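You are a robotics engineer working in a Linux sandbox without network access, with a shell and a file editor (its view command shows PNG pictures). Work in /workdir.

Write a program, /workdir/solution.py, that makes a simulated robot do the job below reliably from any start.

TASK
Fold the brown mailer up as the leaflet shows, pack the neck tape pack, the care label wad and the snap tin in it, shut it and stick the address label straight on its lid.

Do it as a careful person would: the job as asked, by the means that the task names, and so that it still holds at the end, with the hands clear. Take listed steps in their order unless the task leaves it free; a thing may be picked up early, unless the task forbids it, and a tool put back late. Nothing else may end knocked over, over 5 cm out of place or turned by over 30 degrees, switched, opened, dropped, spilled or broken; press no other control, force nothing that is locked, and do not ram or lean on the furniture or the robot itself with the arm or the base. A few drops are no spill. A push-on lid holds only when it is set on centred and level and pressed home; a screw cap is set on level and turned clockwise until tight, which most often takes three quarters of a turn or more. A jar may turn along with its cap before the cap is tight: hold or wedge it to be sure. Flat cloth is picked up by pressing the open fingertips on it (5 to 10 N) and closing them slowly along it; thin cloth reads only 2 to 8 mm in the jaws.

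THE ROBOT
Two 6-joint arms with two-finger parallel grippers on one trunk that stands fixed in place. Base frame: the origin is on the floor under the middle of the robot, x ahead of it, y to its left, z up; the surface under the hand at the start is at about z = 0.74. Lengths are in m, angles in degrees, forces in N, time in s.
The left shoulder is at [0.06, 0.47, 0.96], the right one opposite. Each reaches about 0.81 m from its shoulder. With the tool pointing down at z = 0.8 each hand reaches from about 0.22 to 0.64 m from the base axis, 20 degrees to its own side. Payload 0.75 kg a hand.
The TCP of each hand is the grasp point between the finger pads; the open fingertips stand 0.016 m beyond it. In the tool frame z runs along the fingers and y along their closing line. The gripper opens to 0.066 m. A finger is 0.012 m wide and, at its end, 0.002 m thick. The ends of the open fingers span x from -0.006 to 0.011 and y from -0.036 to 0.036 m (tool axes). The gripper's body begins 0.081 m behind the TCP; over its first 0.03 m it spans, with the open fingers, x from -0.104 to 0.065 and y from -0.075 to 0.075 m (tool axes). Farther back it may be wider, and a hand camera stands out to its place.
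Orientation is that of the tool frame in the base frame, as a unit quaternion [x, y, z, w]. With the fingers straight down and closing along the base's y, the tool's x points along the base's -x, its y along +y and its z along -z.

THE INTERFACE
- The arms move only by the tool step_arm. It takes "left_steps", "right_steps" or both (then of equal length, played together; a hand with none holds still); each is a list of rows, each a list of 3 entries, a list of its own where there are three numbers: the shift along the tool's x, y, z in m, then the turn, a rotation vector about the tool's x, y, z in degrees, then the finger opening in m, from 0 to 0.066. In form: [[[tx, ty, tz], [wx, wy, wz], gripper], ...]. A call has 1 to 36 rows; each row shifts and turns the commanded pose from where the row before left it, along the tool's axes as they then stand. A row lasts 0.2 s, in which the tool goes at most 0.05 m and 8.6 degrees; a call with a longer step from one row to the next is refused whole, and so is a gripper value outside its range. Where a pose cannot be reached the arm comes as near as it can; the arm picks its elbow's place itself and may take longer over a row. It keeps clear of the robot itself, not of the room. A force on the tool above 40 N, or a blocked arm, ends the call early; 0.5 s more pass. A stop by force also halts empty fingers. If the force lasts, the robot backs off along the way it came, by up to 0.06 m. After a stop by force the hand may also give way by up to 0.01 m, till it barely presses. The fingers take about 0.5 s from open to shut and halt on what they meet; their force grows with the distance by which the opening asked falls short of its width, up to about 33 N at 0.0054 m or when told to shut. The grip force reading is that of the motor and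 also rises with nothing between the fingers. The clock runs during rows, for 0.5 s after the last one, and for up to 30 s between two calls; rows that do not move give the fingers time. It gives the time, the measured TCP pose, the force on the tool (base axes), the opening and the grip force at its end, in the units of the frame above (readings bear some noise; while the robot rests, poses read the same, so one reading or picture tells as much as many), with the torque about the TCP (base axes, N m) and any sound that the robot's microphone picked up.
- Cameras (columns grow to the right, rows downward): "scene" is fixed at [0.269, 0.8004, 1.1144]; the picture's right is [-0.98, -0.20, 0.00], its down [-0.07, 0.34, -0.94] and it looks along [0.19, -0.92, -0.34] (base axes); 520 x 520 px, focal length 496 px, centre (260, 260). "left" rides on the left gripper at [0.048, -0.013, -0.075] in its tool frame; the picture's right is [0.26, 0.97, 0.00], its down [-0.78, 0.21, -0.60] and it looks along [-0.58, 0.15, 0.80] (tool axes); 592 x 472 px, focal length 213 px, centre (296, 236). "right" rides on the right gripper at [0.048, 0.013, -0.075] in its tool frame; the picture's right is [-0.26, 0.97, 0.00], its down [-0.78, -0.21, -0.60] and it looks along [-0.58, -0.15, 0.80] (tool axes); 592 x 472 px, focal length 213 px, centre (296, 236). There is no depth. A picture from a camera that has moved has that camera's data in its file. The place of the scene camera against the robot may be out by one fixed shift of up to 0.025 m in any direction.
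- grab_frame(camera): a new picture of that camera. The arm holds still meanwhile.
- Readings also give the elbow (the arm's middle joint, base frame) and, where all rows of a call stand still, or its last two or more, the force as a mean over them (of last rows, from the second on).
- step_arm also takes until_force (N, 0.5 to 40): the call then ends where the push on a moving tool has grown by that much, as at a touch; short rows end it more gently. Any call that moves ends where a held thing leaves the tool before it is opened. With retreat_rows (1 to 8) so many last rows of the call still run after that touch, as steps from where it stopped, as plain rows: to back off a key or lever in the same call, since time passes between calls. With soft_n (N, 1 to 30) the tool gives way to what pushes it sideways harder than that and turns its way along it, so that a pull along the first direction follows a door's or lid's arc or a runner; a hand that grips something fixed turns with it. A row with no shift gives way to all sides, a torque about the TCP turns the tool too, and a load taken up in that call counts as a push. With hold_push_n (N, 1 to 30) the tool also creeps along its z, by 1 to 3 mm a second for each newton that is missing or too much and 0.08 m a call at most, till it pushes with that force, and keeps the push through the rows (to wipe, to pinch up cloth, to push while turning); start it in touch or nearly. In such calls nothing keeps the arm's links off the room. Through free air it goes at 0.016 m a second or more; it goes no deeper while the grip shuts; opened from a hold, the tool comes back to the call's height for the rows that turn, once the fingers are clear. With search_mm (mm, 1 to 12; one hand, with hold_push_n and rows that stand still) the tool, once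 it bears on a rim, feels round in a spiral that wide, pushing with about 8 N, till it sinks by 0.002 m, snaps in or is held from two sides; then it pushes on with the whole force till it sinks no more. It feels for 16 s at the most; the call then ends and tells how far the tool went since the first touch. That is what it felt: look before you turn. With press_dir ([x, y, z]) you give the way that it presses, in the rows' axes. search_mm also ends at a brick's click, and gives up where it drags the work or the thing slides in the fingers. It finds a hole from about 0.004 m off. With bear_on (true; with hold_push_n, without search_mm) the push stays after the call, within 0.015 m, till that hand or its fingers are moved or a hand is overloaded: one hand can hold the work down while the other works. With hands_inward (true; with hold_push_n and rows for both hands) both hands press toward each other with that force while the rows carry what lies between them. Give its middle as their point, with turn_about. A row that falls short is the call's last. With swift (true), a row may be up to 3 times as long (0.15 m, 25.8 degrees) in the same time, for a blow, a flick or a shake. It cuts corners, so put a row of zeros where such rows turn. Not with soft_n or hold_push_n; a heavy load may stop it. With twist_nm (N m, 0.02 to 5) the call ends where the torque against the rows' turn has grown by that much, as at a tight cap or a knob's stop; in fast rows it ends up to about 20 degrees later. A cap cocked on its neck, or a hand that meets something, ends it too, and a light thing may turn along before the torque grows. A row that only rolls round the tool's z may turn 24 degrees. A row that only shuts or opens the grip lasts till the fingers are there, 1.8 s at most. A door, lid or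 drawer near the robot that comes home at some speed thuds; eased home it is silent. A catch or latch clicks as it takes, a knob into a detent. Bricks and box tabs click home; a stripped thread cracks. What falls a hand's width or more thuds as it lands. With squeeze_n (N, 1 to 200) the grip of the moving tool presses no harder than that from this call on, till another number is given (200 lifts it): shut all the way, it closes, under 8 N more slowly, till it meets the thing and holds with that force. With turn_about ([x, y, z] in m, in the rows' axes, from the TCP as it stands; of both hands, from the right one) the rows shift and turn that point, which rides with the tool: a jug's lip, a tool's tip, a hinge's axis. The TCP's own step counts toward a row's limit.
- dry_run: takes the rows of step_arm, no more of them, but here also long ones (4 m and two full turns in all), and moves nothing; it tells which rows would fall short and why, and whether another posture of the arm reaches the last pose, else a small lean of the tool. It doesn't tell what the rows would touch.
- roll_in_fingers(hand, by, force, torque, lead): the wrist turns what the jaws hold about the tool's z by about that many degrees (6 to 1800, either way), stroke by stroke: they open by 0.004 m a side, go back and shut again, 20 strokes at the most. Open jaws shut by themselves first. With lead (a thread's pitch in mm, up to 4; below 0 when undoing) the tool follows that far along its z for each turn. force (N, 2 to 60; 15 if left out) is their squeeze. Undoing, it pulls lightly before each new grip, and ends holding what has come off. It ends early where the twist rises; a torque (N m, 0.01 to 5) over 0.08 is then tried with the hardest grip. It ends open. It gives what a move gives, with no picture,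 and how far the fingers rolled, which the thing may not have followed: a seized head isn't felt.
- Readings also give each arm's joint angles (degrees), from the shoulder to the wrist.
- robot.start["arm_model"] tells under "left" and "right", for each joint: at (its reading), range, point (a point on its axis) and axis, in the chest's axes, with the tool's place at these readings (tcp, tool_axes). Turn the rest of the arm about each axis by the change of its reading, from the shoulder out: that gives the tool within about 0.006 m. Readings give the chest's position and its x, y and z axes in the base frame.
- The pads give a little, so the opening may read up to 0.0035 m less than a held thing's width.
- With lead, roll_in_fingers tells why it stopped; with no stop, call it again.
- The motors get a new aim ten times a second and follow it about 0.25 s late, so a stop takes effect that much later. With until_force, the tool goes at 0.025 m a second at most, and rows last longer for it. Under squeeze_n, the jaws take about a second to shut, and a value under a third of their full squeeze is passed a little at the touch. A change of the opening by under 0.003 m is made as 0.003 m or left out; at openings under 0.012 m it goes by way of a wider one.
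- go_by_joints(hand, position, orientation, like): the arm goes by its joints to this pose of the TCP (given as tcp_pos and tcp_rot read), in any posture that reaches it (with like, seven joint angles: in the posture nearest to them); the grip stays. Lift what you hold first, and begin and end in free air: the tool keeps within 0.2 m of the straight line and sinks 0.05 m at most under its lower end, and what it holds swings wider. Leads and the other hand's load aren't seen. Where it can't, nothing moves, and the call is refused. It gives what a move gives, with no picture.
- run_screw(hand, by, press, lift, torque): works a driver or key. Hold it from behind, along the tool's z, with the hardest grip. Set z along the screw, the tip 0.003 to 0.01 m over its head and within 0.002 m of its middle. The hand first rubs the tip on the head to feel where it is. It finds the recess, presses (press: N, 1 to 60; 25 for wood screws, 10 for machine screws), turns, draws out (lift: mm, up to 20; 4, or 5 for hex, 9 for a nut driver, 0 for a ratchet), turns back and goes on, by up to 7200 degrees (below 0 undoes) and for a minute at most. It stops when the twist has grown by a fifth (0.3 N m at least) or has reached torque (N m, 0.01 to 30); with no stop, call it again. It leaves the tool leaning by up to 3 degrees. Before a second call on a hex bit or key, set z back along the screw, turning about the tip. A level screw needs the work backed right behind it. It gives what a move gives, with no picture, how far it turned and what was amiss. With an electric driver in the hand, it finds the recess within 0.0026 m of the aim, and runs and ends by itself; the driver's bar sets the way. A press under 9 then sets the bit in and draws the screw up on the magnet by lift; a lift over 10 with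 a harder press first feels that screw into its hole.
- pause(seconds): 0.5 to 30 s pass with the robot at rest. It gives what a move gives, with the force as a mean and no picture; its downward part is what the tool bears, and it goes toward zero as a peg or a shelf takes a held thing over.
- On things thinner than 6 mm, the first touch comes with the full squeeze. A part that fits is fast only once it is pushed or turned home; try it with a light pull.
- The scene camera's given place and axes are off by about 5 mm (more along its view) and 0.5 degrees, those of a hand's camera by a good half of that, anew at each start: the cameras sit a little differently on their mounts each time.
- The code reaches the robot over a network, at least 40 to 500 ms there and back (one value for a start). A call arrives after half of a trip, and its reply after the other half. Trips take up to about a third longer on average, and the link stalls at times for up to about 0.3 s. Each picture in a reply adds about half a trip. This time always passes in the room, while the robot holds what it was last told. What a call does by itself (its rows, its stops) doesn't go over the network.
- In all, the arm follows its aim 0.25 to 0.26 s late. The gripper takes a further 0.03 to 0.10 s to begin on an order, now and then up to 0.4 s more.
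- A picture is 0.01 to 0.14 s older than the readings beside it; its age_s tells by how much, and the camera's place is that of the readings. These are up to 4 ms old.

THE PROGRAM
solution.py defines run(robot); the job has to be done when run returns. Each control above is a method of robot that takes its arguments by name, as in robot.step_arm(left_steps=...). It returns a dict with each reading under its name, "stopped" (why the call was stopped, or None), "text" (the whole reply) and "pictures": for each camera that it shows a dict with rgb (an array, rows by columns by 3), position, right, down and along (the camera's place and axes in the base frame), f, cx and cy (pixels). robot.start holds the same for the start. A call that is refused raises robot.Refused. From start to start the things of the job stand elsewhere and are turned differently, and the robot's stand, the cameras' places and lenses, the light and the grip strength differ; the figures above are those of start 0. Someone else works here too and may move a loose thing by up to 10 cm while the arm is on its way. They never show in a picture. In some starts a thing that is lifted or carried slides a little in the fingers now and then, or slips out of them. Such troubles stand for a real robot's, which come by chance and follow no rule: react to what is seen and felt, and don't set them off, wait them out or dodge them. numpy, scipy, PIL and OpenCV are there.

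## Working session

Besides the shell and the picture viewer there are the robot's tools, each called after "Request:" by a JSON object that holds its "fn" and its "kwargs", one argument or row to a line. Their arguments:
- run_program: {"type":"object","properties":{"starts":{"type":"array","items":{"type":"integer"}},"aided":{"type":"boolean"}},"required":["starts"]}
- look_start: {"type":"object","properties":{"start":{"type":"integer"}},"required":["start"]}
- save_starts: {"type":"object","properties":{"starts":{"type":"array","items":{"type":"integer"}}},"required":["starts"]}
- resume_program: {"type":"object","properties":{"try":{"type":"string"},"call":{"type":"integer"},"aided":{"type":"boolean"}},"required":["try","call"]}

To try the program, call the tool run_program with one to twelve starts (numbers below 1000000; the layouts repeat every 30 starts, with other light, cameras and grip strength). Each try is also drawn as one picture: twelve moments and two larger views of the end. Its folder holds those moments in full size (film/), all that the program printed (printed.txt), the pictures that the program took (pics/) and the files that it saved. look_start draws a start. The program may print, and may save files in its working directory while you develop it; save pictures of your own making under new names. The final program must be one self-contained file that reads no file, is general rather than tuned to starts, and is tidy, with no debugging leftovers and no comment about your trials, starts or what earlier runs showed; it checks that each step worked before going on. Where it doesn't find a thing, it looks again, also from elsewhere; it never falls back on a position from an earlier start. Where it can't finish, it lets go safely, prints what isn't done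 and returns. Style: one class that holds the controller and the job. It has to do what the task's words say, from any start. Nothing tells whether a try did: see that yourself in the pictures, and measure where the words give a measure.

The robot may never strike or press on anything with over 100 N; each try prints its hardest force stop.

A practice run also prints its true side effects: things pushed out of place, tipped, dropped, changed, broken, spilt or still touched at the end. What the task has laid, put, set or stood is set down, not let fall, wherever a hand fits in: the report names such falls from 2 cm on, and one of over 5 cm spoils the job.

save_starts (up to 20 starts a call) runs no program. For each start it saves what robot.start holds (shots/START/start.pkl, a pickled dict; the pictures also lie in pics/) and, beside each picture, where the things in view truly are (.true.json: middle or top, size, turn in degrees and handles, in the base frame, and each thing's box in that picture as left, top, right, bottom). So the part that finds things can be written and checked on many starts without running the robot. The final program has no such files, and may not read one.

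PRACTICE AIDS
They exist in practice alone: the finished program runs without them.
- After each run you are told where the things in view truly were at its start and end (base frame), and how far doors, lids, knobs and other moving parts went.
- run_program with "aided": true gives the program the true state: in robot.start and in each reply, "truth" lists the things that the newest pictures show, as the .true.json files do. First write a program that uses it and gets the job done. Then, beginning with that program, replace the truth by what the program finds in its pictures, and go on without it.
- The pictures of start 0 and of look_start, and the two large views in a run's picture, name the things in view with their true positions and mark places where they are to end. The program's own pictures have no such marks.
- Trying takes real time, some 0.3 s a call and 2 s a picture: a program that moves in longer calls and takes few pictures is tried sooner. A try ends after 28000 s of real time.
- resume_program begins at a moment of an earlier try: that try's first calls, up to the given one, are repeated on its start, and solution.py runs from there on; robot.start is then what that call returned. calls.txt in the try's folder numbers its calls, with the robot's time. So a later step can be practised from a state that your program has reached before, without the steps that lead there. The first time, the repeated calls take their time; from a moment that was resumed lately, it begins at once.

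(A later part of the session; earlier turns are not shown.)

Request:
{"fn": "run_program", "kwargs": {
  "starts": [32,33,34,39,40,41,45,46,48,49,47,36],
  "aided": true
}}

```text
start 32: the program ran to its end; ended at 1327 s after 685 calls; force stops 0; side effects: none; picture: runs/108_start32/film.png
truly, at the start (base frame, m): brown mailer middle [0.309, 0.042, 0.741], turned -105.0 degrees; neck tape pack middle [0.44, 0.336, 0.756], turned 31.0 degrees; brown mailer inside top [0.313, 0.041, 0.743], turned -105.0 degrees; care label wad middle [0.516, 0.221, 0.757], turned 38.0 degrees; snap tin middle [0.482, 0.279, 0.757], turned 34.0 degrees; address label middle [0.347, -0.357, 0.816], turned -80.0 degrees; brown mailer right back ear middle [0.363, -0.091, 0.741], turned to 0.0 degrees (shut 90.0, open 0.0); trim board middle [0.477, 0.279, 0.744], turned 34.0 degrees; brown mailer right outer wall middle [0.277, -0.079, 0.741], turned to -0.0 degrees (shut 90.0, open 0.0); brown mailer back wall middle [0.394, 0.019, 0.741], turned to -0.0 degrees (shut 90.0, open 0.0); brown mailer left inner wall middle [0.359, 0.23, 0.741], turned to 0.0 degrees (shut 90.0, open 0.0); brown mailer right wall top middle [0.268, -0.112, 0.741], turned to 0.0 degrees (shut 90.0, open 0.0); brown mailer right lid wing middle [0.451, -0.105, 0.741], turned to 0.0 degrees (shut 90.0, open 0.0); brown mailer left wall top middle [0.35, 0.197, 0.741], turned to 0.0 degrees (shut 90.0, open 0.0); brown mailer right inner wall middle [0.259, -0.146, 0.741], turned to 0.0 degrees (shut 90.0, open 0.0); brown mailer lid middle [0.478, -0.003, 0.741], turned to -0.0 degrees (shut 90.0, open 0.0)
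truly, at the end (base frame, m): address label middle [0.348, 0.058, 0.804], turned -85.0 degrees; brown mailer left wall top middle [0.341, 0.15, 0.805], turned to 87.6 degrees (shut 90.0, open 0.0); brown mailer right wall top middle [0.355, -0.03, 0.805], turned to 89.5 degrees (shut 90.0, open 0.0); brown mailer left outer wall middle [0.34, 0.153, 0.773], turned to 89.6 degrees (shut 90.0, open 0.0); brown mailer right outer wall middle [0.355, -0.033, 0.773], turned to 89.6 degrees (shut 90.0, open 0.0); brown mailer left inner wall middle [0.341, 0.146, 0.774], turned to 91.7 degrees (shut 90.0, open 0.0); brown mailer right lid wing middle [0.355, -0.021, 0.779], turned to 92.6 degrees (shut 90.0, open 0.0); brown mailer right inner wall middle [0.355, -0.026, 0.774], turned to 89.8 degrees (shut 90.0, open 0.0); brown mailer lid middle [0.348, 0.06, 0.802], turned to 91.2 degrees (shut 90.0, open 0.0); trim board middle [0.477, 0.279, 0.744], turned 34.0 degrees; brown mailer front wall middle [0.291, 0.055, 0.773], turned to 89.2 degrees (shut 90.0, open 0.0); brown mailer tuck flap middle [0.294, 0.056, 0.772], turned to 88.4 degrees (shut 90.0, open 0.0); label feeder middle [0.407, -0.346, 0.777], turned -80.0 degrees; brown mailer back wall middle [0.404, 0.064, 0.773], turned to 91.2 degrees (shut 90.0, open 0.0); mailer leaflet middle [0.751, -0.129, 0.873], turned -81.0 degrees
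truly, parts that move: brown mailer right back ear turns from 90 (shut) to 0 (open) degrees: 0 at the start, -43.3 to 145.6 on the way, 89.5 at the end; brown mailer right outer wall turns from 90 (shut) to 0 (open) degrees: -0 at the start, -0.1 to 90.4 on the way, 89.6 at the end; brown mailer back wall turns from 90 (shut) to 0 (open) degrees: -0 at the start, -0 to 163.1 on the way, 91.2 at the end; brown mailer left inner wall turns from 90 (shut) to 0 (open) degrees: 0 at the start, -0.1 to 114.6 on the way, 91.7 at the end; brown mailer right wall top turns from 90 (shut) to 0 (open) degrees: 0 at the start, -0.6 to 98.1 on the way, 89.5 at the end; brown mailer right lid wing turns from 90 (shut) to 0 (open) degrees: 0 at the start, 0 to 156.4 on the way, 92.6 at the end; brown mailer left wall top turns from 90 (shut) to 0 (open) degrees: 0 at the start, -1.1 to 90.2 on the way, 87.6 at the end; brown mailer right inner wall turns from 90 (shut) to 0 (open) degrees: 0 at the start, -0.4 to 112.4 on the way, 89.8 at the end

start 33: the program ran to its end; ended at 1298 s after 695 calls; force stops 0; side effects: none; picture: runs/108_start33/film.png
truly, at the start (base frame, m): brown mailer middle [0.351, 0.088, 0.741], turned -71.0 degrees; neck tape pack middle [0.496, 0.459, 0.756], turned 2.0 degrees; brown mailer inside top [0.355, 0.09, 0.743], turned -71.0 degrees; care label wad middle [0.508, 0.322, 0.757], turned 9.0 degrees; snap tin middle [0.506, 0.389, 0.757], turned 5.0 degrees; address label middle [0.362, -0.22, 0.816], turned -67.0 degrees; brown mailer right outer wall middle [0.392, -0.03, 0.741], turned to -0.0 degrees (shut 90.0, open 0.0); brown mailer right front ear middle [0.307, -0.049, 0.741], turned to -0.0 degrees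 (shut 90.0, open 0.0); brown mailer right wall top middle [0.403, -0.063, 0.741], turned to 0.0 degrees (shut 90.0, open 0.0); brown mailer right inner wall middle [0.415, -0.095, 0.741], turned to 0.0 degrees (shut 90.0, open 0.0); brown mailer front wall middle [0.268, 0.059, 0.741], turned to 0.0 degrees (shut 90.0, open 0.0); brown mailer right back ear middle [0.47, 0.008, 0.741], turned to 0.0 degrees (shut 90.0, open 0.0); label feeder middle [0.418, -0.196, 0.777], turned -67.0 degrees; brown mailer back wall middle [0.434, 0.117, 0.741], turned to -0.0 degrees (shut 90.0, open 0.0); brown mailer right lid wing middle [0.55, 0.046, 0.741], turned to 0.0 degrees (shut 90.0, open 0.0); brown mailer left inner wall middle [0.287, 0.272, 0.741], turned to 0.0 degrees (shut 90.0, open 0.0)
truly, at the end (base frame, m): address label middle [0.359, 0.079, 0.804], turned -86.0 degrees; brown mailer left wall top middle [0.352, 0.168, 0.805], turned to 90.2 degrees (shut 90.0, open 0.0); brown mailer right wall top middle [0.369, -0.011, 0.804], turned to 91.7 degrees (shut 90.0, open 0.0); label feeder middle [0.418, -0.196, 0.777], turned -68.0 degrees; brown mailer left outer wall middle [0.351, 0.171, 0.773], turned to 89.6 degrees (shut 90.0, open 0.0); brown mailer left inner wall middle [0.352, 0.164, 0.774], turned to 89.2 degrees (shut 90.0, open 0.0); brown mailer left lid wing middle [0.354, 0.158, 0.779], turned to 95.6 degrees (shut 90.0, open 0.0); brown mailer right outer wall middle [0.369, -0.015, 0.773], turned to 89.6 degrees (shut 90.0, open 0.0); brown mailer right lid wing middle [0.369, -0.002, 0.779], turned to 93.9 degrees (shut 90.0, open 0.0); brown mailer right inner wall middle [0.368, -0.008, 0.773], turned to 87.7 degrees (shut 90.0,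 open 0.0); brown mailer lid middle [0.361, 0.078, 0.802], turned to 91.3 degrees (shut 90.0, open 0.0); brown mailer front wall middle [0.303, 0.073, 0.773], turned to 89.3 degrees (shut 90.0, open 0.0); brown mailer tuck flap middle [0.306, 0.073, 0.772], turned to 88.2 degrees (shut 90.0, open 0.0); trim board middle [0.502, 0.392, 0.744], turned 5.0 degrees; pressing cloth middle [0.47, -0.409, 0.762], its own corners [[0.421, -0.491, 0.75], [0.524, -0.483, 0.748], [0.528, -0.334, 0.767], [0.392, -0.345, 0.796]], 35% lying open; cloth dish middle [0.47, -0.42, 0.752], turned -90.0 degrees
truly, parts that move: brown mailer right outer wall turns from 90 (shut) to 0 (open) degrees: -0 at the start, -0.8 to 90.4 on the way, 89.6 at the end; brown mailer right front ear turns from 90 (shut) to 0 (open) degrees: -0 at the start, -69.6 to 141.6 on the way, 89.5 at the end; brown mailer right wall top turns from 90 (shut) to 0 (open) degrees: 0 at the start, -0.1 to 99.9 on the way, 91.7 at the end; brown mailer right inner wall turns from 90 (shut) to 0 (open) degrees: 0 at the start, -0.4 to 115 on the way, 87.7 at the end; brown mailer front wall turns from 90 (shut) to 0 (open) degrees: 0 at the start, 0 to 160.5 on the way, 89.3 at the end; brown mailer right back ear turns from 90 (shut) to 0 (open) degrees: 0 at the start, -44.3 to 145.7 on the way, 89.5 at the end; brown mailer back wall turns from 90 (shut) to 0 (open) degrees: -0 at the start, -0 to 163.3 on the way, 91.1 at the end; brown mailer right lid wing turns from 90 (shut) to 0 (open) degrees: 0 at the start, 0 to 157.4 on the way, 93.9 at the end

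start 34: the program ran to its end; ended at 1295 s after 712 calls; force stops 0; side effects: none; picture: runs/108_start34/film.png
truly, at the start (base frame, m): brown mailer middle [0.327, 0.123, 0.741], turned -95.0 degrees; neck tape pack middle [0.38, 0.443, 0.756], turned 68.0 degrees; brown mailer inside top [0.331, 0.122, 0.743], turned -95.0 degrees; care label wad middle [0.51, 0.399, 0.757], turned 75.0 degrees; snap tin middle [0.448, 0.424, 0.757], turned 71.0 degrees; address label middle [0.372, -0.257, 0.816], turned -78.0 degrees; brown mailer right outer wall middle [0.316, -0.002, 0.741], turned to -0.0 degrees (shut 90.0, open 0.0); brown mailer right front ear middle [0.23, 0.016, 0.741], turned to -0.0 degrees (shut 90.0, open 0.0); brown mailer right wall top middle [0.313, -0.037, 0.741], turned to 0.0 degrees (shut 90.0, open 0.0); brown mailer right inner wall middle [0.31, -0.071, 0.741], turned to 0.0 degrees (shut 90.0, open 0.0); brown mailer front wall middle [0.239, 0.13, 0.741], turned to 0.0 degrees (shut 90.0, open 0.0); brown mailer right back ear middle [0.403, 0.001, 0.741], turned to 0.0 degrees (shut 90.0, open 0.0); brown mailer back wall middle [0.414, 0.115, 0.741], turned to -0.0 degrees (shut 90.0, open 0.0); trim board middle [0.444, 0.421, 0.744], turned 71.0 degrees; brown mailer left inner wall middle [0.343, 0.316, 0.741], turned to 0.0 degrees (shut 90.0, open 0.0); brown mailer right lid wing middle [0.492, 0.003, 0.741], turned to 0.0 degrees (shut 90.0, open 0.0)
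truly, at the end (base frame, m): address label middle [0.345, 0.06, 0.804], turned -85.0 degrees; brown mailer left wall top middle [0.339, 0.15, 0.805], turned to 88.0 degrees (shut 90.0, open 0.0); brown mailer right wall top middle [0.355, -0.029, 0.805], turned to 88.7 degrees (shut 90.0, open 0.0); brown mailer left outer wall middle [0.338, 0.154, 0.773], turned to 89.6 degrees (shut 90.0, open 0.0); brown mailer right outer wall middle [0.355, -0.033, 0.773], turned to 89.6 degrees (shut 90.0, open 0.0); brown mailer left lid wing middle [0.34, 0.142, 0.779], turned to 90.8 degrees (shut 90.0, open 0.0); brown mailer left inner wall middle [0.339, 0.146, 0.774], turned to 91.4 degrees (shut 90.0, open 0.0); brown mailer right lid wing middle [0.355, -0.021, 0.779], turned to 91.5 degrees (shut 90.0, open 0.0); brown mailer right inner wall middle [0.354, -0.026, 0.774], turned to 90.7 degrees (shut 90.0, open 0.0); label feeder middle [0.431, -0.244, 0.777], turned -79.0 degrees; brown mailer lid middle [0.347, 0.06, 0.802], turned to 91.4 degrees (shut 90.0, open 0.0); brown mailer front wall middle [0.29, 0.055, 0.773], turned to 89.4 degrees (shut 90.0, open 0.0); brown mailer tuck flap middle [0.293, 0.056, 0.772], turned to 88.2 degrees (shut 90.0, open 0.0); brown mailer back wall middle [0.402, 0.065, 0.773], turned to 91.0 degrees (shut 90.0, open 0.0); trim board middle [0.444, 0.421, 0.744], turned 71.0 degrees; pressing cloth middle [0.471, -0.458, 0.762], its own corners [[0.421, -0.541, 0.75], [0.525, -0.533, 0.748], [0.528, -0.384, 0.767], [0.392, -0.395, 0.796]], 35% lying open
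truly, parts that move: brown mailer right outer wall turns from 90 (shut) to 0 (open) degrees: -0 at the start, -1.6 to 90.3 on the way, 89.6 at the end; brown mailer right front ear turns from 90 (shut) to 0 (open) degrees: -0 at the start, -64 to 144.3 on the way, 89.5 at the end; brown mailer right wall top turns from 90 (shut) to 0 (open) degrees: 0 at the start, -1 to 97.9 on the way, 88.7 at the end; brown mailer right inner wall turns from 90 (shut) to 0 (open) degrees: 0 at the start, -0.1 to 115.5 on the way, 90.7 at the end; brown mailer front wall turns from 90 (shut) to 0 (open) degrees: 0 at the start, 0 to 158.3 on the way, 89.4 at the end; brown mailer right back ear turns from 90 (shut) to 0 (open) degrees: 0 at the start, -44.7 to 145.3 on the way, 89.5 at the end; brown mailer back wall turns from 90 (shut) to 0 (open) degrees: -0 at the start, -0 to 162.8 on the way, 91 at the end; brown mailer left inner wall turns from 90 (shut) to 0 (open) degrees: 0 at the start, -0.1 to 115.9 on the way, 91.4 at the end

start 39: the program ran to its end; ended at 1308 s after 685 calls; force stops 0; side effects: none; picture: runs/108_start39/film.png
truly, at the start (base frame, m): brown mailer middle [0.392, 0.172, 0.741], turned -65.0 degrees; neck tape pack middle [0.551, 0.43, 0.756], turned -117.0 degrees; brown mailer inside top [0.395, 0.174, 0.743], turned -65.0 degrees; care label wad middle [0.425, 0.487, 0.757], turned -110.0 degrees; snap tin middle [0.485, 0.455, 0.757], turned -114.0 degrees; address label middle [0.415, -0.206, 0.816], turned -69.0 degrees; brown mailer right front ear middle [0.362, 0.031, 0.741], turned to -0.0 degrees (shut 90.0, open 0.0); brown mailer front wall middle [0.312, 0.135, 0.741], turned to 0.0 degrees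 (shut 90.0, open 0.0); brown mailer right outer wall middle [0.444, 0.059, 0.741], turned to -0.0 degrees (shut 90.0, open 0.0); brown mailer left inner wall middle [0.309, 0.348, 0.741], turned to 0.0 degrees (shut 90.0, open 0.0); brown mailer right wall top middle [0.459, 0.027, 0.741], turned to 0.0 degrees (shut 90.0, open 0.0); brown mailer left wall top middle [0.324, 0.317, 0.741], turned to 0.0 degrees (shut 90.0, open 0.0); brown mailer left front ear middle [0.264, 0.24, 0.741], turned to -0.0 degrees (shut 90.0, open 0.0); brown mailer left outer wall middle [0.339, 0.285, 0.741], turned to -0.0 degrees (shut 90.0, open 0.0); brown mailer right inner wall middle [0.474, -0.004, 0.741], turned to 0.0 degrees (shut 90.0, open 0.0); brown mailer left back ear middle [0.421, 0.313, 0.741], turned to 0.0 degrees (shut 90.0, open 0.0)
truly, at the end (base frame, m): address label middle [0.309, 0.092, 0.804], turned -86.0 degrees; brown mailer right wall top middle [0.32, 0.003, 0.805], turned to 89.4 degrees (shut 90.0, open 0.0); brown mailer left wall top middle [0.305, 0.183, 0.805], turned to 88.6 degrees (shut 90.0, open 0.0); brown mailer left outer wall middle [0.304, 0.186, 0.773], turned to 89.6 degrees (shut 90.0, open 0.0); brown mailer right outer wall middle [0.321, 0.0, 0.773], turned to 89.6 degrees (shut 90.0, open 0.0); brown mailer left lid wing middle [0.307, 0.174, 0.779], turned to 93.7 degrees (shut 90.0, open 0.0); brown mailer right lid wing middle [0.321, 0.013, 0.779], turned to 94.5 degrees (shut 90.0, open 0.0); brown mailer left inner wall middle [0.305, 0.179, 0.774], turned to 90.8 degrees (shut 90.0, open 0.0); brown mailer right inner wall middle [0.32, 0.007, 0.774], turned to 89.9 degrees (shut 90.0, open 0.0); brown mailer lid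 middle [0.313, 0.093, 0.802], turned to 91.5 degrees (shut 90.0, open 0.0); label feeder middle [0.472, -0.183, 0.777], turned -69.0 degrees; brown mailer front wall middle [0.256, 0.088, 0.773], turned to 89.4 degrees (shut 90.0, open 0.0); brown mailer tuck flap middle [0.259, 0.089, 0.772], turned to 88.1 degrees (shut 90.0, open 0.0); brown mailer back wall middle [0.368, 0.098, 0.773], turned to 90.9 degrees (shut 90.0, open 0.0); trim board middle [0.489, 0.458, 0.744], turned -114.0 degrees; pressing cloth middle [0.52, -0.409, 0.762], its own corners [[0.471, -0.491, 0.75], [0.574, -0.483, 0.748], [0.578, -0.334, 0.767], [0.441, -0.345, 0.795]], 35% lying open
truly, parts that move: brown mailer right front ear turns from 90 (shut) to 0 (open) degrees: -0 at the start, -61.8 to 144.8 on the way, 89.5 at the end; brown mailer front wall turns from 90 (shut) to 0 (open) degrees: 0 at the start, 0 to 157.5 on the way, 89.4 at the end; brown mailer right outer wall turns from 90 (shut) to 0 (open) degrees: -0 at the start, -1 to 90.3 on the way, 89.6 at the end; brown mailer left inner wall turns from 90 (shut) to 0 (open) degrees: 0 at the start, -0.2 to 111.2 on the way, 90.8 at the end; brown mailer right wall top turns from 90 (shut) to 0 (open) degrees: 0 at the start, -0.8 to 91.9 on the way, 89.4 at the end; brown mailer left wall top turns from 90 (shut) to 0 (open) degrees: 0 at the start, -0.1 to 98.8 on the way, 88.6 at the end; brown mailer left front ear turns from 90 (shut) to 0 (open) degrees: -0 at the start, -30.9 to 143.1 on the way, 89.5 at the end; brown mailer left outer wall turns from 90 (shut) to 0 (open) degrees: -0 at the start, -0.9 to 90.4 on the way, 89.6 at the end

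start 40: the program ran to its end; ended at 1186 s after 610 calls; force stops 0; side effects: none; picture: runs/108_start40/film.png
truly, at the start (base frame, m): brown mailer middle [0.319, 0.017, 0.741], turned -99.0 degrees; neck tape pack middle [0.433, 0.306, 0.756], turned 135.0 degrees; brown mailer inside top [0.323, 0.017, 0.743], turned -99.0 degrees; care label wad middle [0.525, 0.408, 0.757], turned 142.0 degrees; snap tin middle [0.477, 0.361, 0.757], turned 138.0 degrees; address label middle [0.386, -0.215, 0.816], turned -121.0 degrees; brown mailer front wall middle [0.232, 0.03, 0.741], turned to 0.0 degrees (shut 90.0, open 0.0); brown mailer right outer wall middle [0.3, -0.106, 0.741], turned to -0.0 degrees (shut 90.0, open 0.0); brown mailer right front ear middle [0.216, -0.083, 0.741], turned to -0.0 degrees (shut 90.0, open 0.0); brown mailer back wall middle [0.406, 0.004, 0.741], turned to -0.0 degrees (shut 90.0, open 0.0); brown mailer right wall top middle [0.295, -0.141, 0.741], turned to 0.0 degrees (shut 90.0, open 0.0); brown mailer right back ear middle [0.387, -0.109, 0.741], turned to 0.0 degrees (shut 90.0, open 0.0); brown mailer left outer wall middle [0.337, 0.141, 0.741], turned to -0.0 degrees (shut 90.0, open 0.0); brown mailer left front ear middle [0.25, 0.144, 0.741], turned to -0.0 degrees (shut 90.0, open 0.0); brown mailer right inner wall middle [0.29, -0.175, 0.741], turned to 0.0 degrees (shut 90.0, open 0.0); brown mailer left inner wall middle [0.348, 0.209, 0.741], turned to 0.0 degrees (shut 90.0, open 0.0)
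truly, at the end (base frame, m): address label middle [0.386, -0.215, 0.816], turned -121.0 degrees; label feeder middle [0.438, -0.246, 0.777], turned -121.0 degrees; brown mailer left wall top middle [0.336, 0.155, 0.805], turned to 88.4 degrees (shut 90.0, open 0.0); brown mailer left outer wall middle [0.336, 0.158, 0.773], turned to 89.6 degrees (shut 90.0, open 0.0); brown mailer left lid wing middle [0.339, 0.145, 0.779], turned to 94.5 degrees (shut 90.0, open 0.0); brown mailer right wall top middle [0.365, -0.023, 0.805], turned to 84.6 degrees (shut 90.0, open 0.0); brown mailer right outer wall middle [0.366, -0.027, 0.773], turned to 89.6 degrees (shut 90.0, open 0.0); brown mailer lid middle [0.351, 0.066, 0.802], turned to 91.2 degrees (shut 90.0, open 0.0); brown mailer right inner wall middle [0.365, -0.02, 0.774], turned to 94.8 degrees (shut 90.0, open 0.0); pressing cloth middle [0.47, -0.459, 0.762], its own corners [[0.421, -0.541, 0.75], [0.524, -0.533, 0.748], [0.528, -0.384, 0.767], [0.391, -0.395, 0.796]], 35% lying open; brown mailer front wall middle [0.295, 0.056, 0.773], turned to 89.2 degrees (shut 90.0, open 0.0); brown mailer tuck flap middle [0.298, 0.057, 0.772], turned to 88.4 degrees (shut 90.0, open 0.0); cloth dish middle [0.47, -0.47, 0.752], turned -90.0 degrees; trim board middle [0.477, 0.355, 0.744], turned 138.0 degrees; olive t-shirt middle [0.672, -0.446, 0.789], its own corners (two of the hem, then the upper outer ends) [[0.69, -0.525, 0.746], [0.661, -0.43, 0.745], [0.781, -0.517, 0.757], [0.616, -0.51, 0.745]], the middle of its top edge [0.71, -0.363, 0.751], 11% lying open; tee tub middle [0.69, -0.445, 0.78], turned -90.0 degrees
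truly, parts that move: brown mailer front wall turns from 90 (shut) to 0 (open) degrees: 0 at the start, 0 to 159.5 on the way, 89.2 at the end; brown mailer right outer wall turns from 90 (shut) to 0 (open) degrees: -0 at the start, -2.6 to 90.4 on the way, 89.6 at the end; brown mailer right front ear turns from 90 (shut) to 0 (open) degrees: -0 at the start, -68.3 to 144.4 on the way, 89.5 at the end; brown mailer back wall turns from 90 (shut) to 0 (open) degrees: -0 at the start, -0 to 163.1 on the way, 91.2 at the end; brown mailer right wall top turns from 90 (shut) to 0 (open) degrees: 0 at the start, -1.6 to 95.7 on the way, 84.6 at the end; brown mailer right back ear turns from 90 (shut) to 0 (open) degrees: 0 at the start, -43.4 to 144.7 on the way, 89.5 at the end; brown mailer left outer wall turns from 90 (shut) to 0 (open) degrees: -0 at the start, -0.3 to 90.4 on the way, 89.6 at the end; brown mailer left front ear turns from 90 (shut) to 0 (open) degrees: -0 at the start, -34 to 143.2 on the way, 89.5 at the end

start 41: the program ran to its end; ended at 1598 s after 710 calls; force stops 0; side effects: none; picture: runs/108_start41/film.png
truly, at the start (base frame, m): brown mailer middle [0.352, 0.158, 0.741], turned -60.0 degrees; neck tape pack middle [0.31, 0.507, 0.756], turned 52.0 degrees; brown mailer inside top [0.356, 0.16, 0.743], turned -60.0 degrees; care label wad middle [0.423, 0.427, 0.757], turned 59.0 degrees; snap tin middle [0.37, 0.469, 0.757], turned 55.0 degrees; address label middle [0.352, -0.208, 0.816], turned -97.0 degrees; brown mailer front wall middle [0.277, 0.114, 0.741], turned to 0.0 degrees (shut 90.0, open 0.0); brown mailer right front ear middle [0.336, 0.015, 0.741], turned to -0.0 degrees (shut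 90.0, open 0.0); brown mailer right outer wall middle [0.416, 0.05, 0.741], turned to -0.0 degrees (shut 90.0, open 0.0); brown mailer right wall top middle [0.433, 0.02, 0.741], turned to 0.0 degrees (shut 90.0, open 0.0); brown mailer left front ear middle [0.219, 0.213, 0.741], turned to -0.0 degrees (shut 90.0, open 0.0); brown mailer right inner wall middle [0.451, -0.009, 0.741], turned to 0.0 degrees (shut 90.0, open 0.0); brown mailer right back ear middle [0.485, 0.103, 0.741], turned to 0.0 degrees (shut 90.0, open 0.0); brown mailer back wall middle [0.428, 0.203, 0.741], turned to -0.0 degrees (shut 90.0, open 0.0); brown mailer left outer wall middle [0.289, 0.266, 0.741], turned to -0.0 degrees (shut 90.0, open 0.0); trim board middle [0.366, 0.467, 0.744], turned 55.0 degrees
truly, at the end (base frame, m): address label middle [0.38, 0.074, 0.804], turned -81.0 degrees; brown mailer left wall top middle [0.363, 0.163, 0.805], turned to 87.7 degrees (shut 90.0, open 0.0); brown mailer right wall top middle [0.395, -0.014, 0.805], turned to 89.4 degrees (shut 90.0, open 0.0); label feeder middle [0.412, -0.214, 0.777], turned -99.0 degrees; brown mailer left outer wall middle [0.363, 0.167, 0.773], turned to 89.6 degrees (shut 90.0, open 0.0); brown mailer right outer wall middle [0.395, -0.018, 0.773], turned to 89.6 degrees (shut 90.0, open 0.0); brown mailer left inner wall middle [0.364, 0.16, 0.774], turned to 91.6 degrees (shut 90.0, open 0.0); brown mailer right lid wing middle [0.394, -0.006, 0.779], turned to 90.5 degrees (shut 90.0, open 0.0); brown mailer right inner wall middle [0.394, -0.011, 0.774], turned to 90.0 degrees (shut 90.0, open 0.0); brown mailer lid middle [0.379, 0.075, 0.802], turned to 91.3 degrees (shut 90.0, open 0.0); brown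 mailer front wall middle [0.323, 0.065, 0.773], turned to 89.2 degrees (shut 90.0, open 0.0); brown mailer tuck flap middle [0.326, 0.065, 0.772], turned to 88.3 degrees (shut 90.0, open 0.0); trim board middle [0.365, 0.467, 0.744], turned 55.0 degrees; pressing cloth middle [0.471, -0.408, 0.762], its own corners [[0.421, -0.491, 0.75], [0.525, -0.483, 0.748], [0.528, -0.334, 0.767], [0.392, -0.345, 0.796]], 35% lying open; olive t-shirt middle [0.672, -0.396, 0.789], its own corners (two of the hem, then the upper outer ends) [[0.69, -0.475, 0.746], [0.661, -0.38, 0.745], [0.781, -0.467, 0.757], [0.616, -0.46, 0.745]], the middle of its top edge [0.71, -0.313, 0.751], 11% lying open; tee tub middle [0.69, -0.395, 0.78], turned -90.0 degrees
truly, parts that move: brown mailer front wall turns from 90 (shut) to 0 (open) degrees: 0 at the start, 0 to 149.6 on the way, 89.2 at the end; brown mailer right front ear turns from 90 (shut) to 0 (open) degrees: -0 at the start, -30.5 to 144.8 on the way, 89.5 at the end; brown mailer right outer wall turns from 90 (shut) to 0 (open) degrees: -0 at the start, -2.2 to 90.4 on the way, 89.6 at the end; brown mailer right wall top turns from 90 (shut) to 0 (open) degrees: 0 at the start, -1.4 to 91 on the way, 89.4 at the end; brown mailer left front ear turns from 90 (shut) to 0 (open) degrees: -0 at the start, -12.7 to 145.9 on the way, 89.5 at the end; brown mailer right inner wall turns from 90 (shut) to 0 (open) degrees: 0 at the start, 0 to 115.4 on the way, 90 at the end; brown mailer right back ear turns from 90 (shut) to 0 (open) degrees: 0 at the start, -45.2 to 146.3 on the way, 89.5 at the end; brown mailer back wall turns from 90 (shut) to 0 (open) degrees: -0 at the start, -0 to 162.9 on the way, 91.2 at the end

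start 45: the program ran to its end; ended at 1303 s after 670 calls; force stops 0; side effects: none; picture: runs/108_start45/film.png
truly, at the start (base frame, m): brown mailer middle [0.356, 0.131, 0.741], turned -63.0 degrees; neck tape pack middle [0.504, 0.394, 0.756], turned -164.0 degrees; brown mailer inside top [0.359, 0.133, 0.743], turned -63.0 degrees; care label wad middle [0.46, 0.525, 0.757], turned -157.0 degrees; snap tin middle [0.478, 0.46, 0.757], turned -161.0 degrees; address label middle [0.349, -0.234, 0.816], turned -76.0 degrees; brown mailer front wall middle [0.277, 0.092, 0.741], turned to 0.0 degrees (shut 90.0, open 0.0); brown mailer right front ear middle [0.33, -0.01, 0.741], turned to -0.0 degrees (shut 90.0, open 0.0); brown mailer left inner wall middle [0.269, 0.305, 0.741], turned to 0.0 degrees (shut 90.0, open 0.0); brown mailer left wall top middle [0.284, 0.274, 0.741], turned to 0.0 degrees (shut 90.0, open 0.0); brown mailer left back ear middle [0.382, 0.273, 0.741], turned to 0.0 degrees (shut 90.0, open 0.0); brown mailer left outer wall middle [0.3, 0.243, 0.741], turned to -0.0 degrees (shut 90.0, open 0.0); brown mailer right outer wall middle [0.412, 0.02, 0.741], turned to -0.0 degrees (shut 90.0, open 0.0); brown mailer left front ear middle [0.227, 0.196, 0.741], turned to -0.0 degrees (shut 90.0, open 0.0); brown mailer right wall top middle [0.427, -0.012, 0.741], turned to 0.0 degrees (shut 90.0, open 0.0); brown mailer left lid wing middle [0.465, 0.304, 0.741], turned to 0.0 degrees (shut 90.0, open 0.0)
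truly, at the end (base frame, m): address label middle [0.313, 0.032, 0.804], turned -87.0 degrees; brown mailer right wall top middle [0.322, -0.061, 0.805], turned to 86.8 degrees (shut 90.0, open 0.0); brown mailer left wall top middle [0.308, 0.119, 0.805], turned to 88.4 degrees (shut 90.0, open 0.0); brown mailer right outer wall middle [0.322, -0.064, 0.773], turned to 89.6 degrees (shut 90.0, open 0.0); brown mailer right lid wing middle [0.322, -0.052, 0.779], turned to 92.2 degrees (shut 90.0, open 0.0); brown mailer right inner wall middle [0.322, -0.057, 0.774], turned to 92.5 degrees (shut 90.0, open 0.0); brown mailer left outer wall middle [0.308, 0.122, 0.773], turned to 89.6 degrees (shut 90.0, open 0.0); label feeder middle [0.407, -0.219, 0.777], turned -77.0 degrees; brown mailer left inner wall middle [0.309, 0.115, 0.774], turned to 91.0 degrees (shut 90.0, open 0.0); brown mailer lid middle [0.316, 0.029, 0.802], turned to 91.4 degrees (shut 90.0, open 0.0); brown mailer front wall middle [0.259, 0.025, 0.773], turned to 89.4 degrees (shut 90.0, open 0.0); brown mailer tuck flap middle [0.262, 0.025, 0.772], turned to 88.2 degrees (shut 90.0, open 0.0); brown mailer back wall middle [0.371, 0.033, 0.773], turned to 91.0 degrees (shut 90.0, open 0.0); pressing cloth middle [0.47, -0.409, 0.762], its own corners [[0.421, -0.491, 0.75], [0.524, -0.483, 0.748], [0.528, -0.334, 0.767], [0.391, -0.345, 0.796]], 35% lying open; trim board middle [0.482, 0.46, 0.744], turned -162.0 degrees; cloth dish middle [0.47, -0.42, 0.752], turned -90.0 degrees
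truly, parts that move: brown mailer front wall turns from 90 (shut) to 0 (open) degrees: 0 at the start, 0 to 155.1 on the way, 89.4 at the end; brown mailer right front ear turns from 90 (shut) to 0 (open) degrees: -0 at the start, -52.6 to 146.4 on the way, 89.8 at the end; brown mailer left inner wall turns from 90 (shut) to 0 (open) degrees: 0 at the start, -0.2 to 112.3 on the way, 91 at the end; brown mailer left wall top turns from 90 (shut) to 0 (open) degrees: 0 at the start, -0.2 to 98.3 on the way, 88.4 at the end; brown mailer left back ear turns from 90 (shut) to 0 (open) degrees: 0 at the start, -78.8 to 146.3 on the way, 89.5 at the end; brown mailer left outer wall turns from 90 (shut) to 0 (open) degrees: -0 at the start, -1.5 to 90.4 on the way, 89.6 at the end; brown mailer right outer wall turns from 90 (shut) to 0 (open) degrees: -0 at the start, -1.3 to 90.4 on the way, 89.6 at the end; brown mailer left front ear turns from 90 (shut) to 0 (open) degrees: -0 at the start, -24.8 to 142 on the way, 89.5 at the end

start 46: the program ran to its end; ended at 1310 s after 700 calls; force stops 0; side effects: none; picture: runs/108_start46/film.png
truly, at the start (base frame, m): brown mailer middle [0.312, -0.06, 0.741], turned -80.0 degrees; neck tape pack middle [0.472, 0.239, 0.756], turned -117.0 degrees; brown mailer inside top [0.316, -0.059, 0.743], turned -80.0 degrees; care label wad middle [0.346, 0.296, 0.757], turned -110.0 degrees; snap tin middle [0.405, 0.264, 0.757], turned -114.0 degrees; address label middle [0.39, -0.349, 0.816], turned -82.0 degrees; brown mailer right outer wall middle [0.333, -0.183, 0.741], turned to -0.0 degrees (shut 90.0, open 0.0); brown mailer right back ear middle [0.417, -0.159, 0.741], turned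 to 0.0 degrees (shut 90.0, open 0.0); brown mailer right wall top middle [0.339, -0.217, 0.741], turned to 0.0 degrees (shut 90.0, open 0.0); brown mailer back wall middle [0.399, -0.045, 0.741], turned to -0.0 degrees (shut 90.0, open 0.0); trim board middle [0.41, 0.267, 0.744], turned -114.0 degrees; brown mailer right front ear middle [0.246, -0.187, 0.741], turned to -0.0 degrees (shut 90.0, open 0.0); brown mailer front wall middle [0.226, -0.074, 0.741], turned to 0.0 degrees (shut 90.0, open 0.0); brown mailer right inner wall middle [0.344, -0.251, 0.741], turned to 0.0 degrees (shut 90.0, open 0.0); brown mailer left inner wall middle [0.28, 0.132, 0.741], turned to 0.0 degrees (shut 90.0, open 0.0); brown mailer right lid wing middle [0.502, -0.134, 0.741], turned to 0.0 degrees (shut 90.0, open 0.0)
truly, at the end (base frame, m): address label middle [0.371, 0.058, 0.804], turned -83.0 degrees; brown mailer left wall top middle [0.356, 0.149, 0.805], turned to 87.6 degrees (shut 90.0, open 0.0); brown mailer right wall top middle [0.384, -0.029, 0.804], turned to 93.9 degrees (shut 90.0, open 0.0); brown mailer left outer wall middle [0.355, 0.152, 0.773], turned to 89.6 degrees (shut 90.0, open 0.0); brown mailer right outer wall middle [0.385, -0.032, 0.773], turned to 89.6 degrees (shut 90.0, open 0.0); brown mailer left inner wall middle [0.357, 0.145, 0.774], turned to 91.8 degrees (shut 90.0, open 0.0); brown mailer left lid wing middle [0.359, 0.139, 0.779], turned to 95.8 degrees (shut 90.0, open 0.0); brown mailer right lid wing middle [0.383, -0.019, 0.779], turned to 95.4 degrees (shut 90.0, open 0.0); brown mailer right inner wall middle [0.383, -0.025, 0.773], turned to 85.4 degrees (shut 90.0, open 0.0); trim board middle [0.41, 0.267, 0.744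], turned -114.0 degrees; brown mailer lid middle [0.37, 0.06, 0.802], turned to 91.3 degrees (shut 90.0, open 0.0); brown mailer front wall middle [0.314, 0.051, 0.773], turned to 89.2 degrees (shut 90.0, open 0.0); brown mailer tuck flap middle [0.317, 0.052, 0.772], turned to 88.3 degrees (shut 90.0, open 0.0); label feeder middle [0.45, -0.34, 0.777], turned -82.0 degrees; brown mailer back wall middle [0.425, 0.069, 0.773], turned to 91.2 degrees (shut 90.0, open 0.0); mailer leaflet middle [0.743, 0.057, 0.873], turned -82.0 degrees
truly, parts that move: brown mailer right outer wall turns from 90 (shut) to 0 (open) degrees: -0 at the start, -1 to 90.4 on the way, 89.6 at the end; brown mailer right back ear turns from 90 (shut) to 0 (open) degrees: 0 at the start, -43.3 to 146.6 on the way, 89.5 at the end; brown mailer right wall top turns from 90 (shut) to 0 (open) degrees: 0 at the start, -0.9 to 98.2 on the way, 93.9 at the end; brown mailer back wall turns from 90 (shut) to 0 (open) degrees: -0 at the start, -0 to 163 on the way, 91.2 at the end; brown mailer right front ear turns from 90 (shut) to 0 (open) degrees: -0 at the start, -35.7 to 142 on the way, 89.5 at the end; brown mailer front wall turns from 90 (shut) to 0 (open) degrees: 0 at the start, 0 to 150.5 on the way, 89.2 at the end; brown mailer right inner wall turns from 90 (shut) to 0 (open) degrees: 0 at the start, 0 to 112.1 on the way, 85.4 at the end; brown mailer left inner wall turns from 90 (shut) to 0 (open) degrees: 0 at the start, -0.1 to 111.7 on the way, 91.8 at the end

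start 48: the program ran to its end; ended at 1378 s after 662 calls; force stops 0; side effects: none; picture: runs/108_start48/film.png
truly, at the start (base frame, m): brown mailer middle [0.345, 0.059, 0.741], turned -77.0 degrees; neck tape pack middle [0.493, 0.458, 0.756], turned -28.0 degrees; brown mailer inside top [0.349, 0.06, 0.743], turned -77.0 degrees; care label wad middle [0.434, 0.333, 0.757], turned -21.0 degrees; snap tin middle [0.466, 0.392, 0.757], turned -25.0 degrees; address label middle [0.387, -0.246, 0.816], turned -109.0 degrees; brown mailer front wall middle [0.26, 0.039, 0.741], turned to 0.0 degrees (shut 90.0, open 0.0); brown mailer right front ear middle [0.287, -0.073, 0.741], turned to -0.0 degrees (shut 90.0, open 0.0); brown mailer right outer wall middle [0.374, -0.063, 0.741], turned to -0.0 degrees (shut 90.0, open 0.0); brown mailer right wall top middle [0.381, -0.097, 0.741], turned to 0.0 degrees (shut 90.0, open 0.0); brown mailer left front ear middle [0.235, 0.151, 0.741], turned to -0.0 degrees (shut 90.0, open 0.0); brown mailer back wall middle [0.431, 0.079, 0.741], turned to -0.0 degrees (shut 90.0, open 0.0); brown mailer right inner wall middle [0.389, -0.13, 0.741], turned to 0.0 degrees (shut 90.0, open 0.0); brown mailer left inner wall middle [0.302, 0.248, 0.741], turned to 0.0 degrees (shut 90.0, open 0.0); brown mailer right back ear middle [0.456, -0.034, 0.741], turned to 0.0 degrees (shut 90.0, open 0.0); trim board middle [0.464, 0.396, 0.744], turned -25.0 degrees
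truly, at the end (base frame, m): address label middle [0.346, 0.06, 0.804], turned -85.0 degrees; brown mailer left wall top middle [0.338, 0.152, 0.805], turned to 89.0 degrees (shut 90.0, open 0.0); brown mailer right wall top middle [0.355, -0.028, 0.805], turned to 89.4 degrees (shut 90.0, open 0.0); brown mailer left outer wall middle [0.338, 0.155, 0.773], turned to 89.6 degrees (shut 90.0, open 0.0); brown mailer left lid wing middle [0.34, 0.142, 0.779], turned to 93.7 degrees (shut 90.0, open 0.0); brown mailer left inner wall middle [0.339, 0.148, 0.774], turned to 90.3 degrees (shut 90.0, open 0.0); brown mailer right outer wall middle [0.356, -0.031, 0.773], turned to 89.6 degrees (shut 90.0, open 0.0); brown mailer right lid wing middle [0.355, -0.019, 0.779], turned to 91.9 degrees (shut 90.0, open 0.0); brown mailer right inner wall middle [0.355, -0.024, 0.774], turned to 90.0 degrees (shut 90.0, open 0.0); label feeder middle [0.445, -0.265, 0.777], turned -109.0 degrees; brown mailer lid middle [0.347, 0.062, 0.802], turned to 91.2 degrees (shut 90.0, open 0.0); brown mailer front wall middle [0.29, 0.056, 0.773], turned to 89.2 degrees (shut 90.0, open 0.0); brown mailer tuck flap middle [0.293, 0.057, 0.772], turned to 88.4 degrees (shut 90.0, open 0.0); brown mailer back wall middle [0.402, 0.067, 0.773], turned to 91.2 degrees (shut 90.0, open 0.0); trim board middle [0.464, 0.396, 0.744], turned -25.0 degrees; pressing cloth middle [0.47, -0.459, 0.762], its own corners [[0.421, -0.541, 0.75], [0.524, -0.533, 0.748], [0.528, -0.384, 0.767], [0.391, -0.395, 0.796]], 35% lying open
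truly, parts that move: brown mailer front wall turns from 90 (shut) to 0 (open) degrees: 0 at the start, 0 to 159.8 on the way, 89.2 at the end; brown mailer right front ear turns from 90 (shut) to 0 (open) degrees: -0 at the start, -68.6 to 142.5 on the way, 89.5 at the end; brown mailer right outer wall turns from 90 (shut) to 0 (open) degrees: -0 at the start, -0.7 to 90.3 on the way, 89.6 at the end; brown mailer right wall top turns from 90 (shut) to 0 (open) degrees: 0 at the start, -0.1 to 98.9 on the way, 89.4 at the end; brown mailer left front ear turns from 90 (shut) to 0 (open) degrees: -0 at the start, -34.9 to 143.1 on the way, 89.5 at the end; brown mailer back wall turns from 90 (shut) to 0 (open) degrees: -0 at the start, -0 to 163.3 on the way, 91.2 at the end; brown mailer right inner wall turns from 90 (shut) to 0 (open) degrees: 0 at the start, -0.1 to 115.2 on the way, 90 at the end; brown mailer left inner wall turns from 90 (shut) to 0 (open) degrees: 0 at the start, -0.3 to 114.9 on the way, 90.3 at the end

start 49: the program ran to its end; ended at 1217 s after 657 calls; force stops 0; side effects: none; picture: runs/108_start49/film.png
truly, at the start (base frame, m): brown mailer middle [0.324, 0.077, 0.741], turned -80.0 degrees; neck tape pack middle [0.47, 0.442, 0.756], turned -61.0 degrees; brown mailer inside top [0.328, 0.078, 0.743], turned -80.0 degrees; care label wad middle [0.353, 0.369, 0.757], turned -54.0 degrees; snap tin middle [0.412, 0.401, 0.757], turned -58.0 degrees; address label middle [0.358, -0.248, 0.816], turned -108.0 degrees; brown mailer right outer wall middle [0.346, -0.046, 0.741], turned to -0.0 degrees (shut 90.0, open 0.0); brown mailer right wall top middle [0.352, -0.08, 0.741], turned to 0.0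 degrees (shut 90.0, open 0.0); brown mailer right back ear middle [0.429, -0.021, 0.741], turned to 0.0 degrees (shut 90.0, open 0.0); brown mailer right inner wall middle [0.358, -0.114, 0.741], turned to 0.0 degrees (shut 90.0, open 0.0); brown mailer right front ear middle [0.259, -0.051, 0.741], turned to -0.0 degrees (shut 90.0, open 0.0); brown mailer back wall middle [0.411, 0.093, 0.741], turned to -0.0 degrees (shut 90.0, open 0.0); brown mailer front wall middle [0.238, 0.062, 0.741], turned to 0.0 degrees (shut 90.0, open 0.0); brown mailer right lid wing middle [0.514, 0.004, 0.741], turned to 0.0 degrees (shut 90.0, open 0.0); brown mailer lid middle [0.496, 0.108, 0.741], turned to -0.0 degrees (shut 90.0, open 0.0); trim board middle [0.412, 0.406, 0.744], turned -58.0 degrees
truly, at the end (base frame, m): address label middle [0.366, 0.07, 0.804], turned -79.0 degrees; brown mailer left wall top middle [0.352, 0.155, 0.805], turned to 89.4 degrees (shut 90.0, open 0.0); brown mailer right wall top middle [0.388, -0.022, 0.805], turned to 85.6 degrees (shut 90.0, open 0.0); brown mailer left outer wall middle [0.352, 0.158, 0.773], turned to 89.6 degrees (shut 90.0, open 0.0); brown mailer right outer wall middle [0.389, -0.026, 0.773], turned to 89.6 degrees (shut 90.0, open 0.0); brown mailer left lid wing middle [0.355, 0.145, 0.779], turned to 94.8 degrees (shut 90.0, open 0.0); brown mailer left inner wall middle [0.353, 0.151, 0.774], turned to 90.0 degrees (shut 90.0, open 0.0); brown mailer right lid wing middle [0.387, -0.013, 0.779], turned to 93.4 degrees (shut 90.0, open 0.0); brown mailer right inner wall middle [0.387, -0.019, 0.774], turned to 93.7 degrees (shut 90.0, open 0.0); label feeder middle [0.416, -0.265, 0.777], turned -109.0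 degrees; brown mailer lid middle [0.371, 0.066, 0.802], turned to 91.4 degrees (shut 90.0, open 0.0); trim board middle [0.412, 0.406, 0.744], turned -58.0 degrees; brown mailer front wall middle [0.315, 0.055, 0.773], turned to 89.4 degrees (shut 90.0, open 0.0); brown mailer tuck flap middle [0.317, 0.055, 0.772], turned to 88.2 degrees (shut 90.0, open 0.0); brown mailer back wall middle [0.425, 0.077, 0.773], turned to 91.0 degrees (shut 90.0, open 0.0); pressing cloth middle [0.47, -0.459, 0.762], its own corners [[0.421, -0.541, 0.75], [0.524, -0.533, 0.748], [0.528, -0.384, 0.767], [0.391, -0.395, 0.796]], 35% lying open
truly, parts that move: brown mailer right outer wall turns from 90 (shut) to 0 (open) degrees: -0 at the start, -1.3 to 90.4 on the way, 89.6 at the end; brown mailer right wall top turns from 90 (shut) to 0 (open) degrees: 0 at the start, -0.7 to 97.9 on the way, 85.6 at the end; brown mailer right back ear turns from 90 (shut) to 0 (open) degrees: 0 at the start, -42.5 to 144.6 on the way, 89.5 at the end; brown mailer right inner wall turns from 90 (shut) to 0 (open) degrees: 0 at the start, 0 to 115.9 on the way, 93.7 at the end; brown mailer right front ear turns from 90 (shut) to 0 (open) degrees: -0 at the start, -41.9 to 146.9 on the way, 89.5 at the end; brown mailer back wall turns from 90 (shut) to 0 (open) degrees: -0 at the start, -0 to 163.1 on the way, 91 at the end; brown mailer front wall turns from 90 (shut) to 0 (open) degrees: 0 at the start, 0 to 152.5 on the way, 89.4 at the end; brown mailer right lid wing turns from 90 (shut) to 0 (open) degrees: 0 at the start, 0 to 157.6 on the way, 93.4 at the end

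start 47: the program ran to its end; ended at 1794 s after 805 calls; force stops 0; side effects: none; picture: runs/108_start47/film.png
truly, at the start (base frame, m): brown mailer middle [0.351, 0.128, 0.741], turned -71.0 degrees; neck tape pack middle [0.351, 0.501, 0.756], turned 11.0 degrees; brown mailer inside top [0.355, 0.13, 0.743], turned -71.0 degrees; care label wad middle [0.383, 0.367, 0.757], turned 18.0 degrees; snap tin middle [0.371, 0.433, 0.757], turned 14.0 degrees; address label middle [0.364, -0.214, 0.816], turned -67.0 degrees; brown mailer right front ear middle [0.307, -0.009, 0.741], turned to -0.0 degrees (shut 90.0, open 0.0); brown mailer front wall middle [0.268, 0.099, 0.741], turned to 0.0 degrees (shut 90.0, open 0.0); brown mailer right outer wall middle [0.392, 0.01, 0.741], turned to -0.0 degrees (shut 90.0, open 0.0); brown mailer right wall top middle [0.404, -0.023, 0.741], turned to 0.0 degrees (shut 90.0, open 0.0); brown mailer right inner wall middle [0.415, -0.055, 0.741], turned to 0.0 degrees (shut 90.0, open 0.0); brown mailer right back ear middle [0.471, 0.048, 0.741], turned to 0.0 degrees (shut 90.0, open 0.0); brown mailer back wall middle [0.434, 0.157, 0.741], turned to -0.0 degrees (shut 90.0, open 0.0); brown mailer left front ear middle [0.231, 0.208, 0.741], turned to -0.0 degrees (shut 90.0, open 0.0); brown mailer left inner wall middle [0.287, 0.311, 0.741], turned to 0.0 degrees (shut 90.0, open 0.0); trim board middle [0.367, 0.435, 0.744], turned 14.0 degrees
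truly, at the end (base frame, m): brown mailer middle [0.392, 0.097, 0.742], turned -81.0 degrees; neck tape pack middle [0.404, 0.065, 0.752], turned 11.0 degrees; brown mailer right lid wing middle [0.403, 0.015, 0.823], turned to 89.9 degrees (shut 90.0, open 0.0); brown mailer left lid wing middle [0.379, 0.175, 0.823], turned to 95.4 degrees (shut 90.0, open 0.0); brown mailer right wall top middle [0.406, 0.008, 0.804], turned to 94.9 degrees (shut 90.0, open 0.0); brown mailer left wall top middle [0.379, 0.186, 0.805], turned to 88.8 degrees (shut 90.0, open 0.0); label feeder middle [0.42, -0.191, 0.777], turned -67.0 degrees; brown mailer right outer wall middle [0.407, 0.004, 0.773], turned to 89.6 degrees (shut 90.0, open 0.0); brown mailer left outer wall middle [0.378, 0.189, 0.773], turned to 89.6 degrees (shut 90.0, open 0.0); brown mailer right inner wall middle [0.406, 0.011, 0.773], turned to 85.0 degrees (shut 90.0, open 0.0); brown mailer left inner wall middle [0.379, 0.182, 0.774], turned to 90.5 degrees (shut 90.0, open 0.0); brown mailer tuck flap middle [0.347, 0.09, 0.855], turned to 89.1 degrees (shut 90.0, open 0.0); brown mailer lid middle [0.406, 0.099, 0.84], turned to 48.1 degrees (shut 90.0, open 0.0); trim board middle [0.367, 0.435, 0.744], turned 14.0 degrees; brown mailer front wall middle [0.336, 0.088, 0.773], turned to 89.3 degrees (shut 90.0, open 0.0); pressing cloth middle [0.47, -0.409, 0.762], its own corners [[0.421, -0.491, 0.75], [0.524, -0.483, 0.748], [0.528, -0.334, 0.767], [0.391, -0.345, 0.796]], 35% lying open
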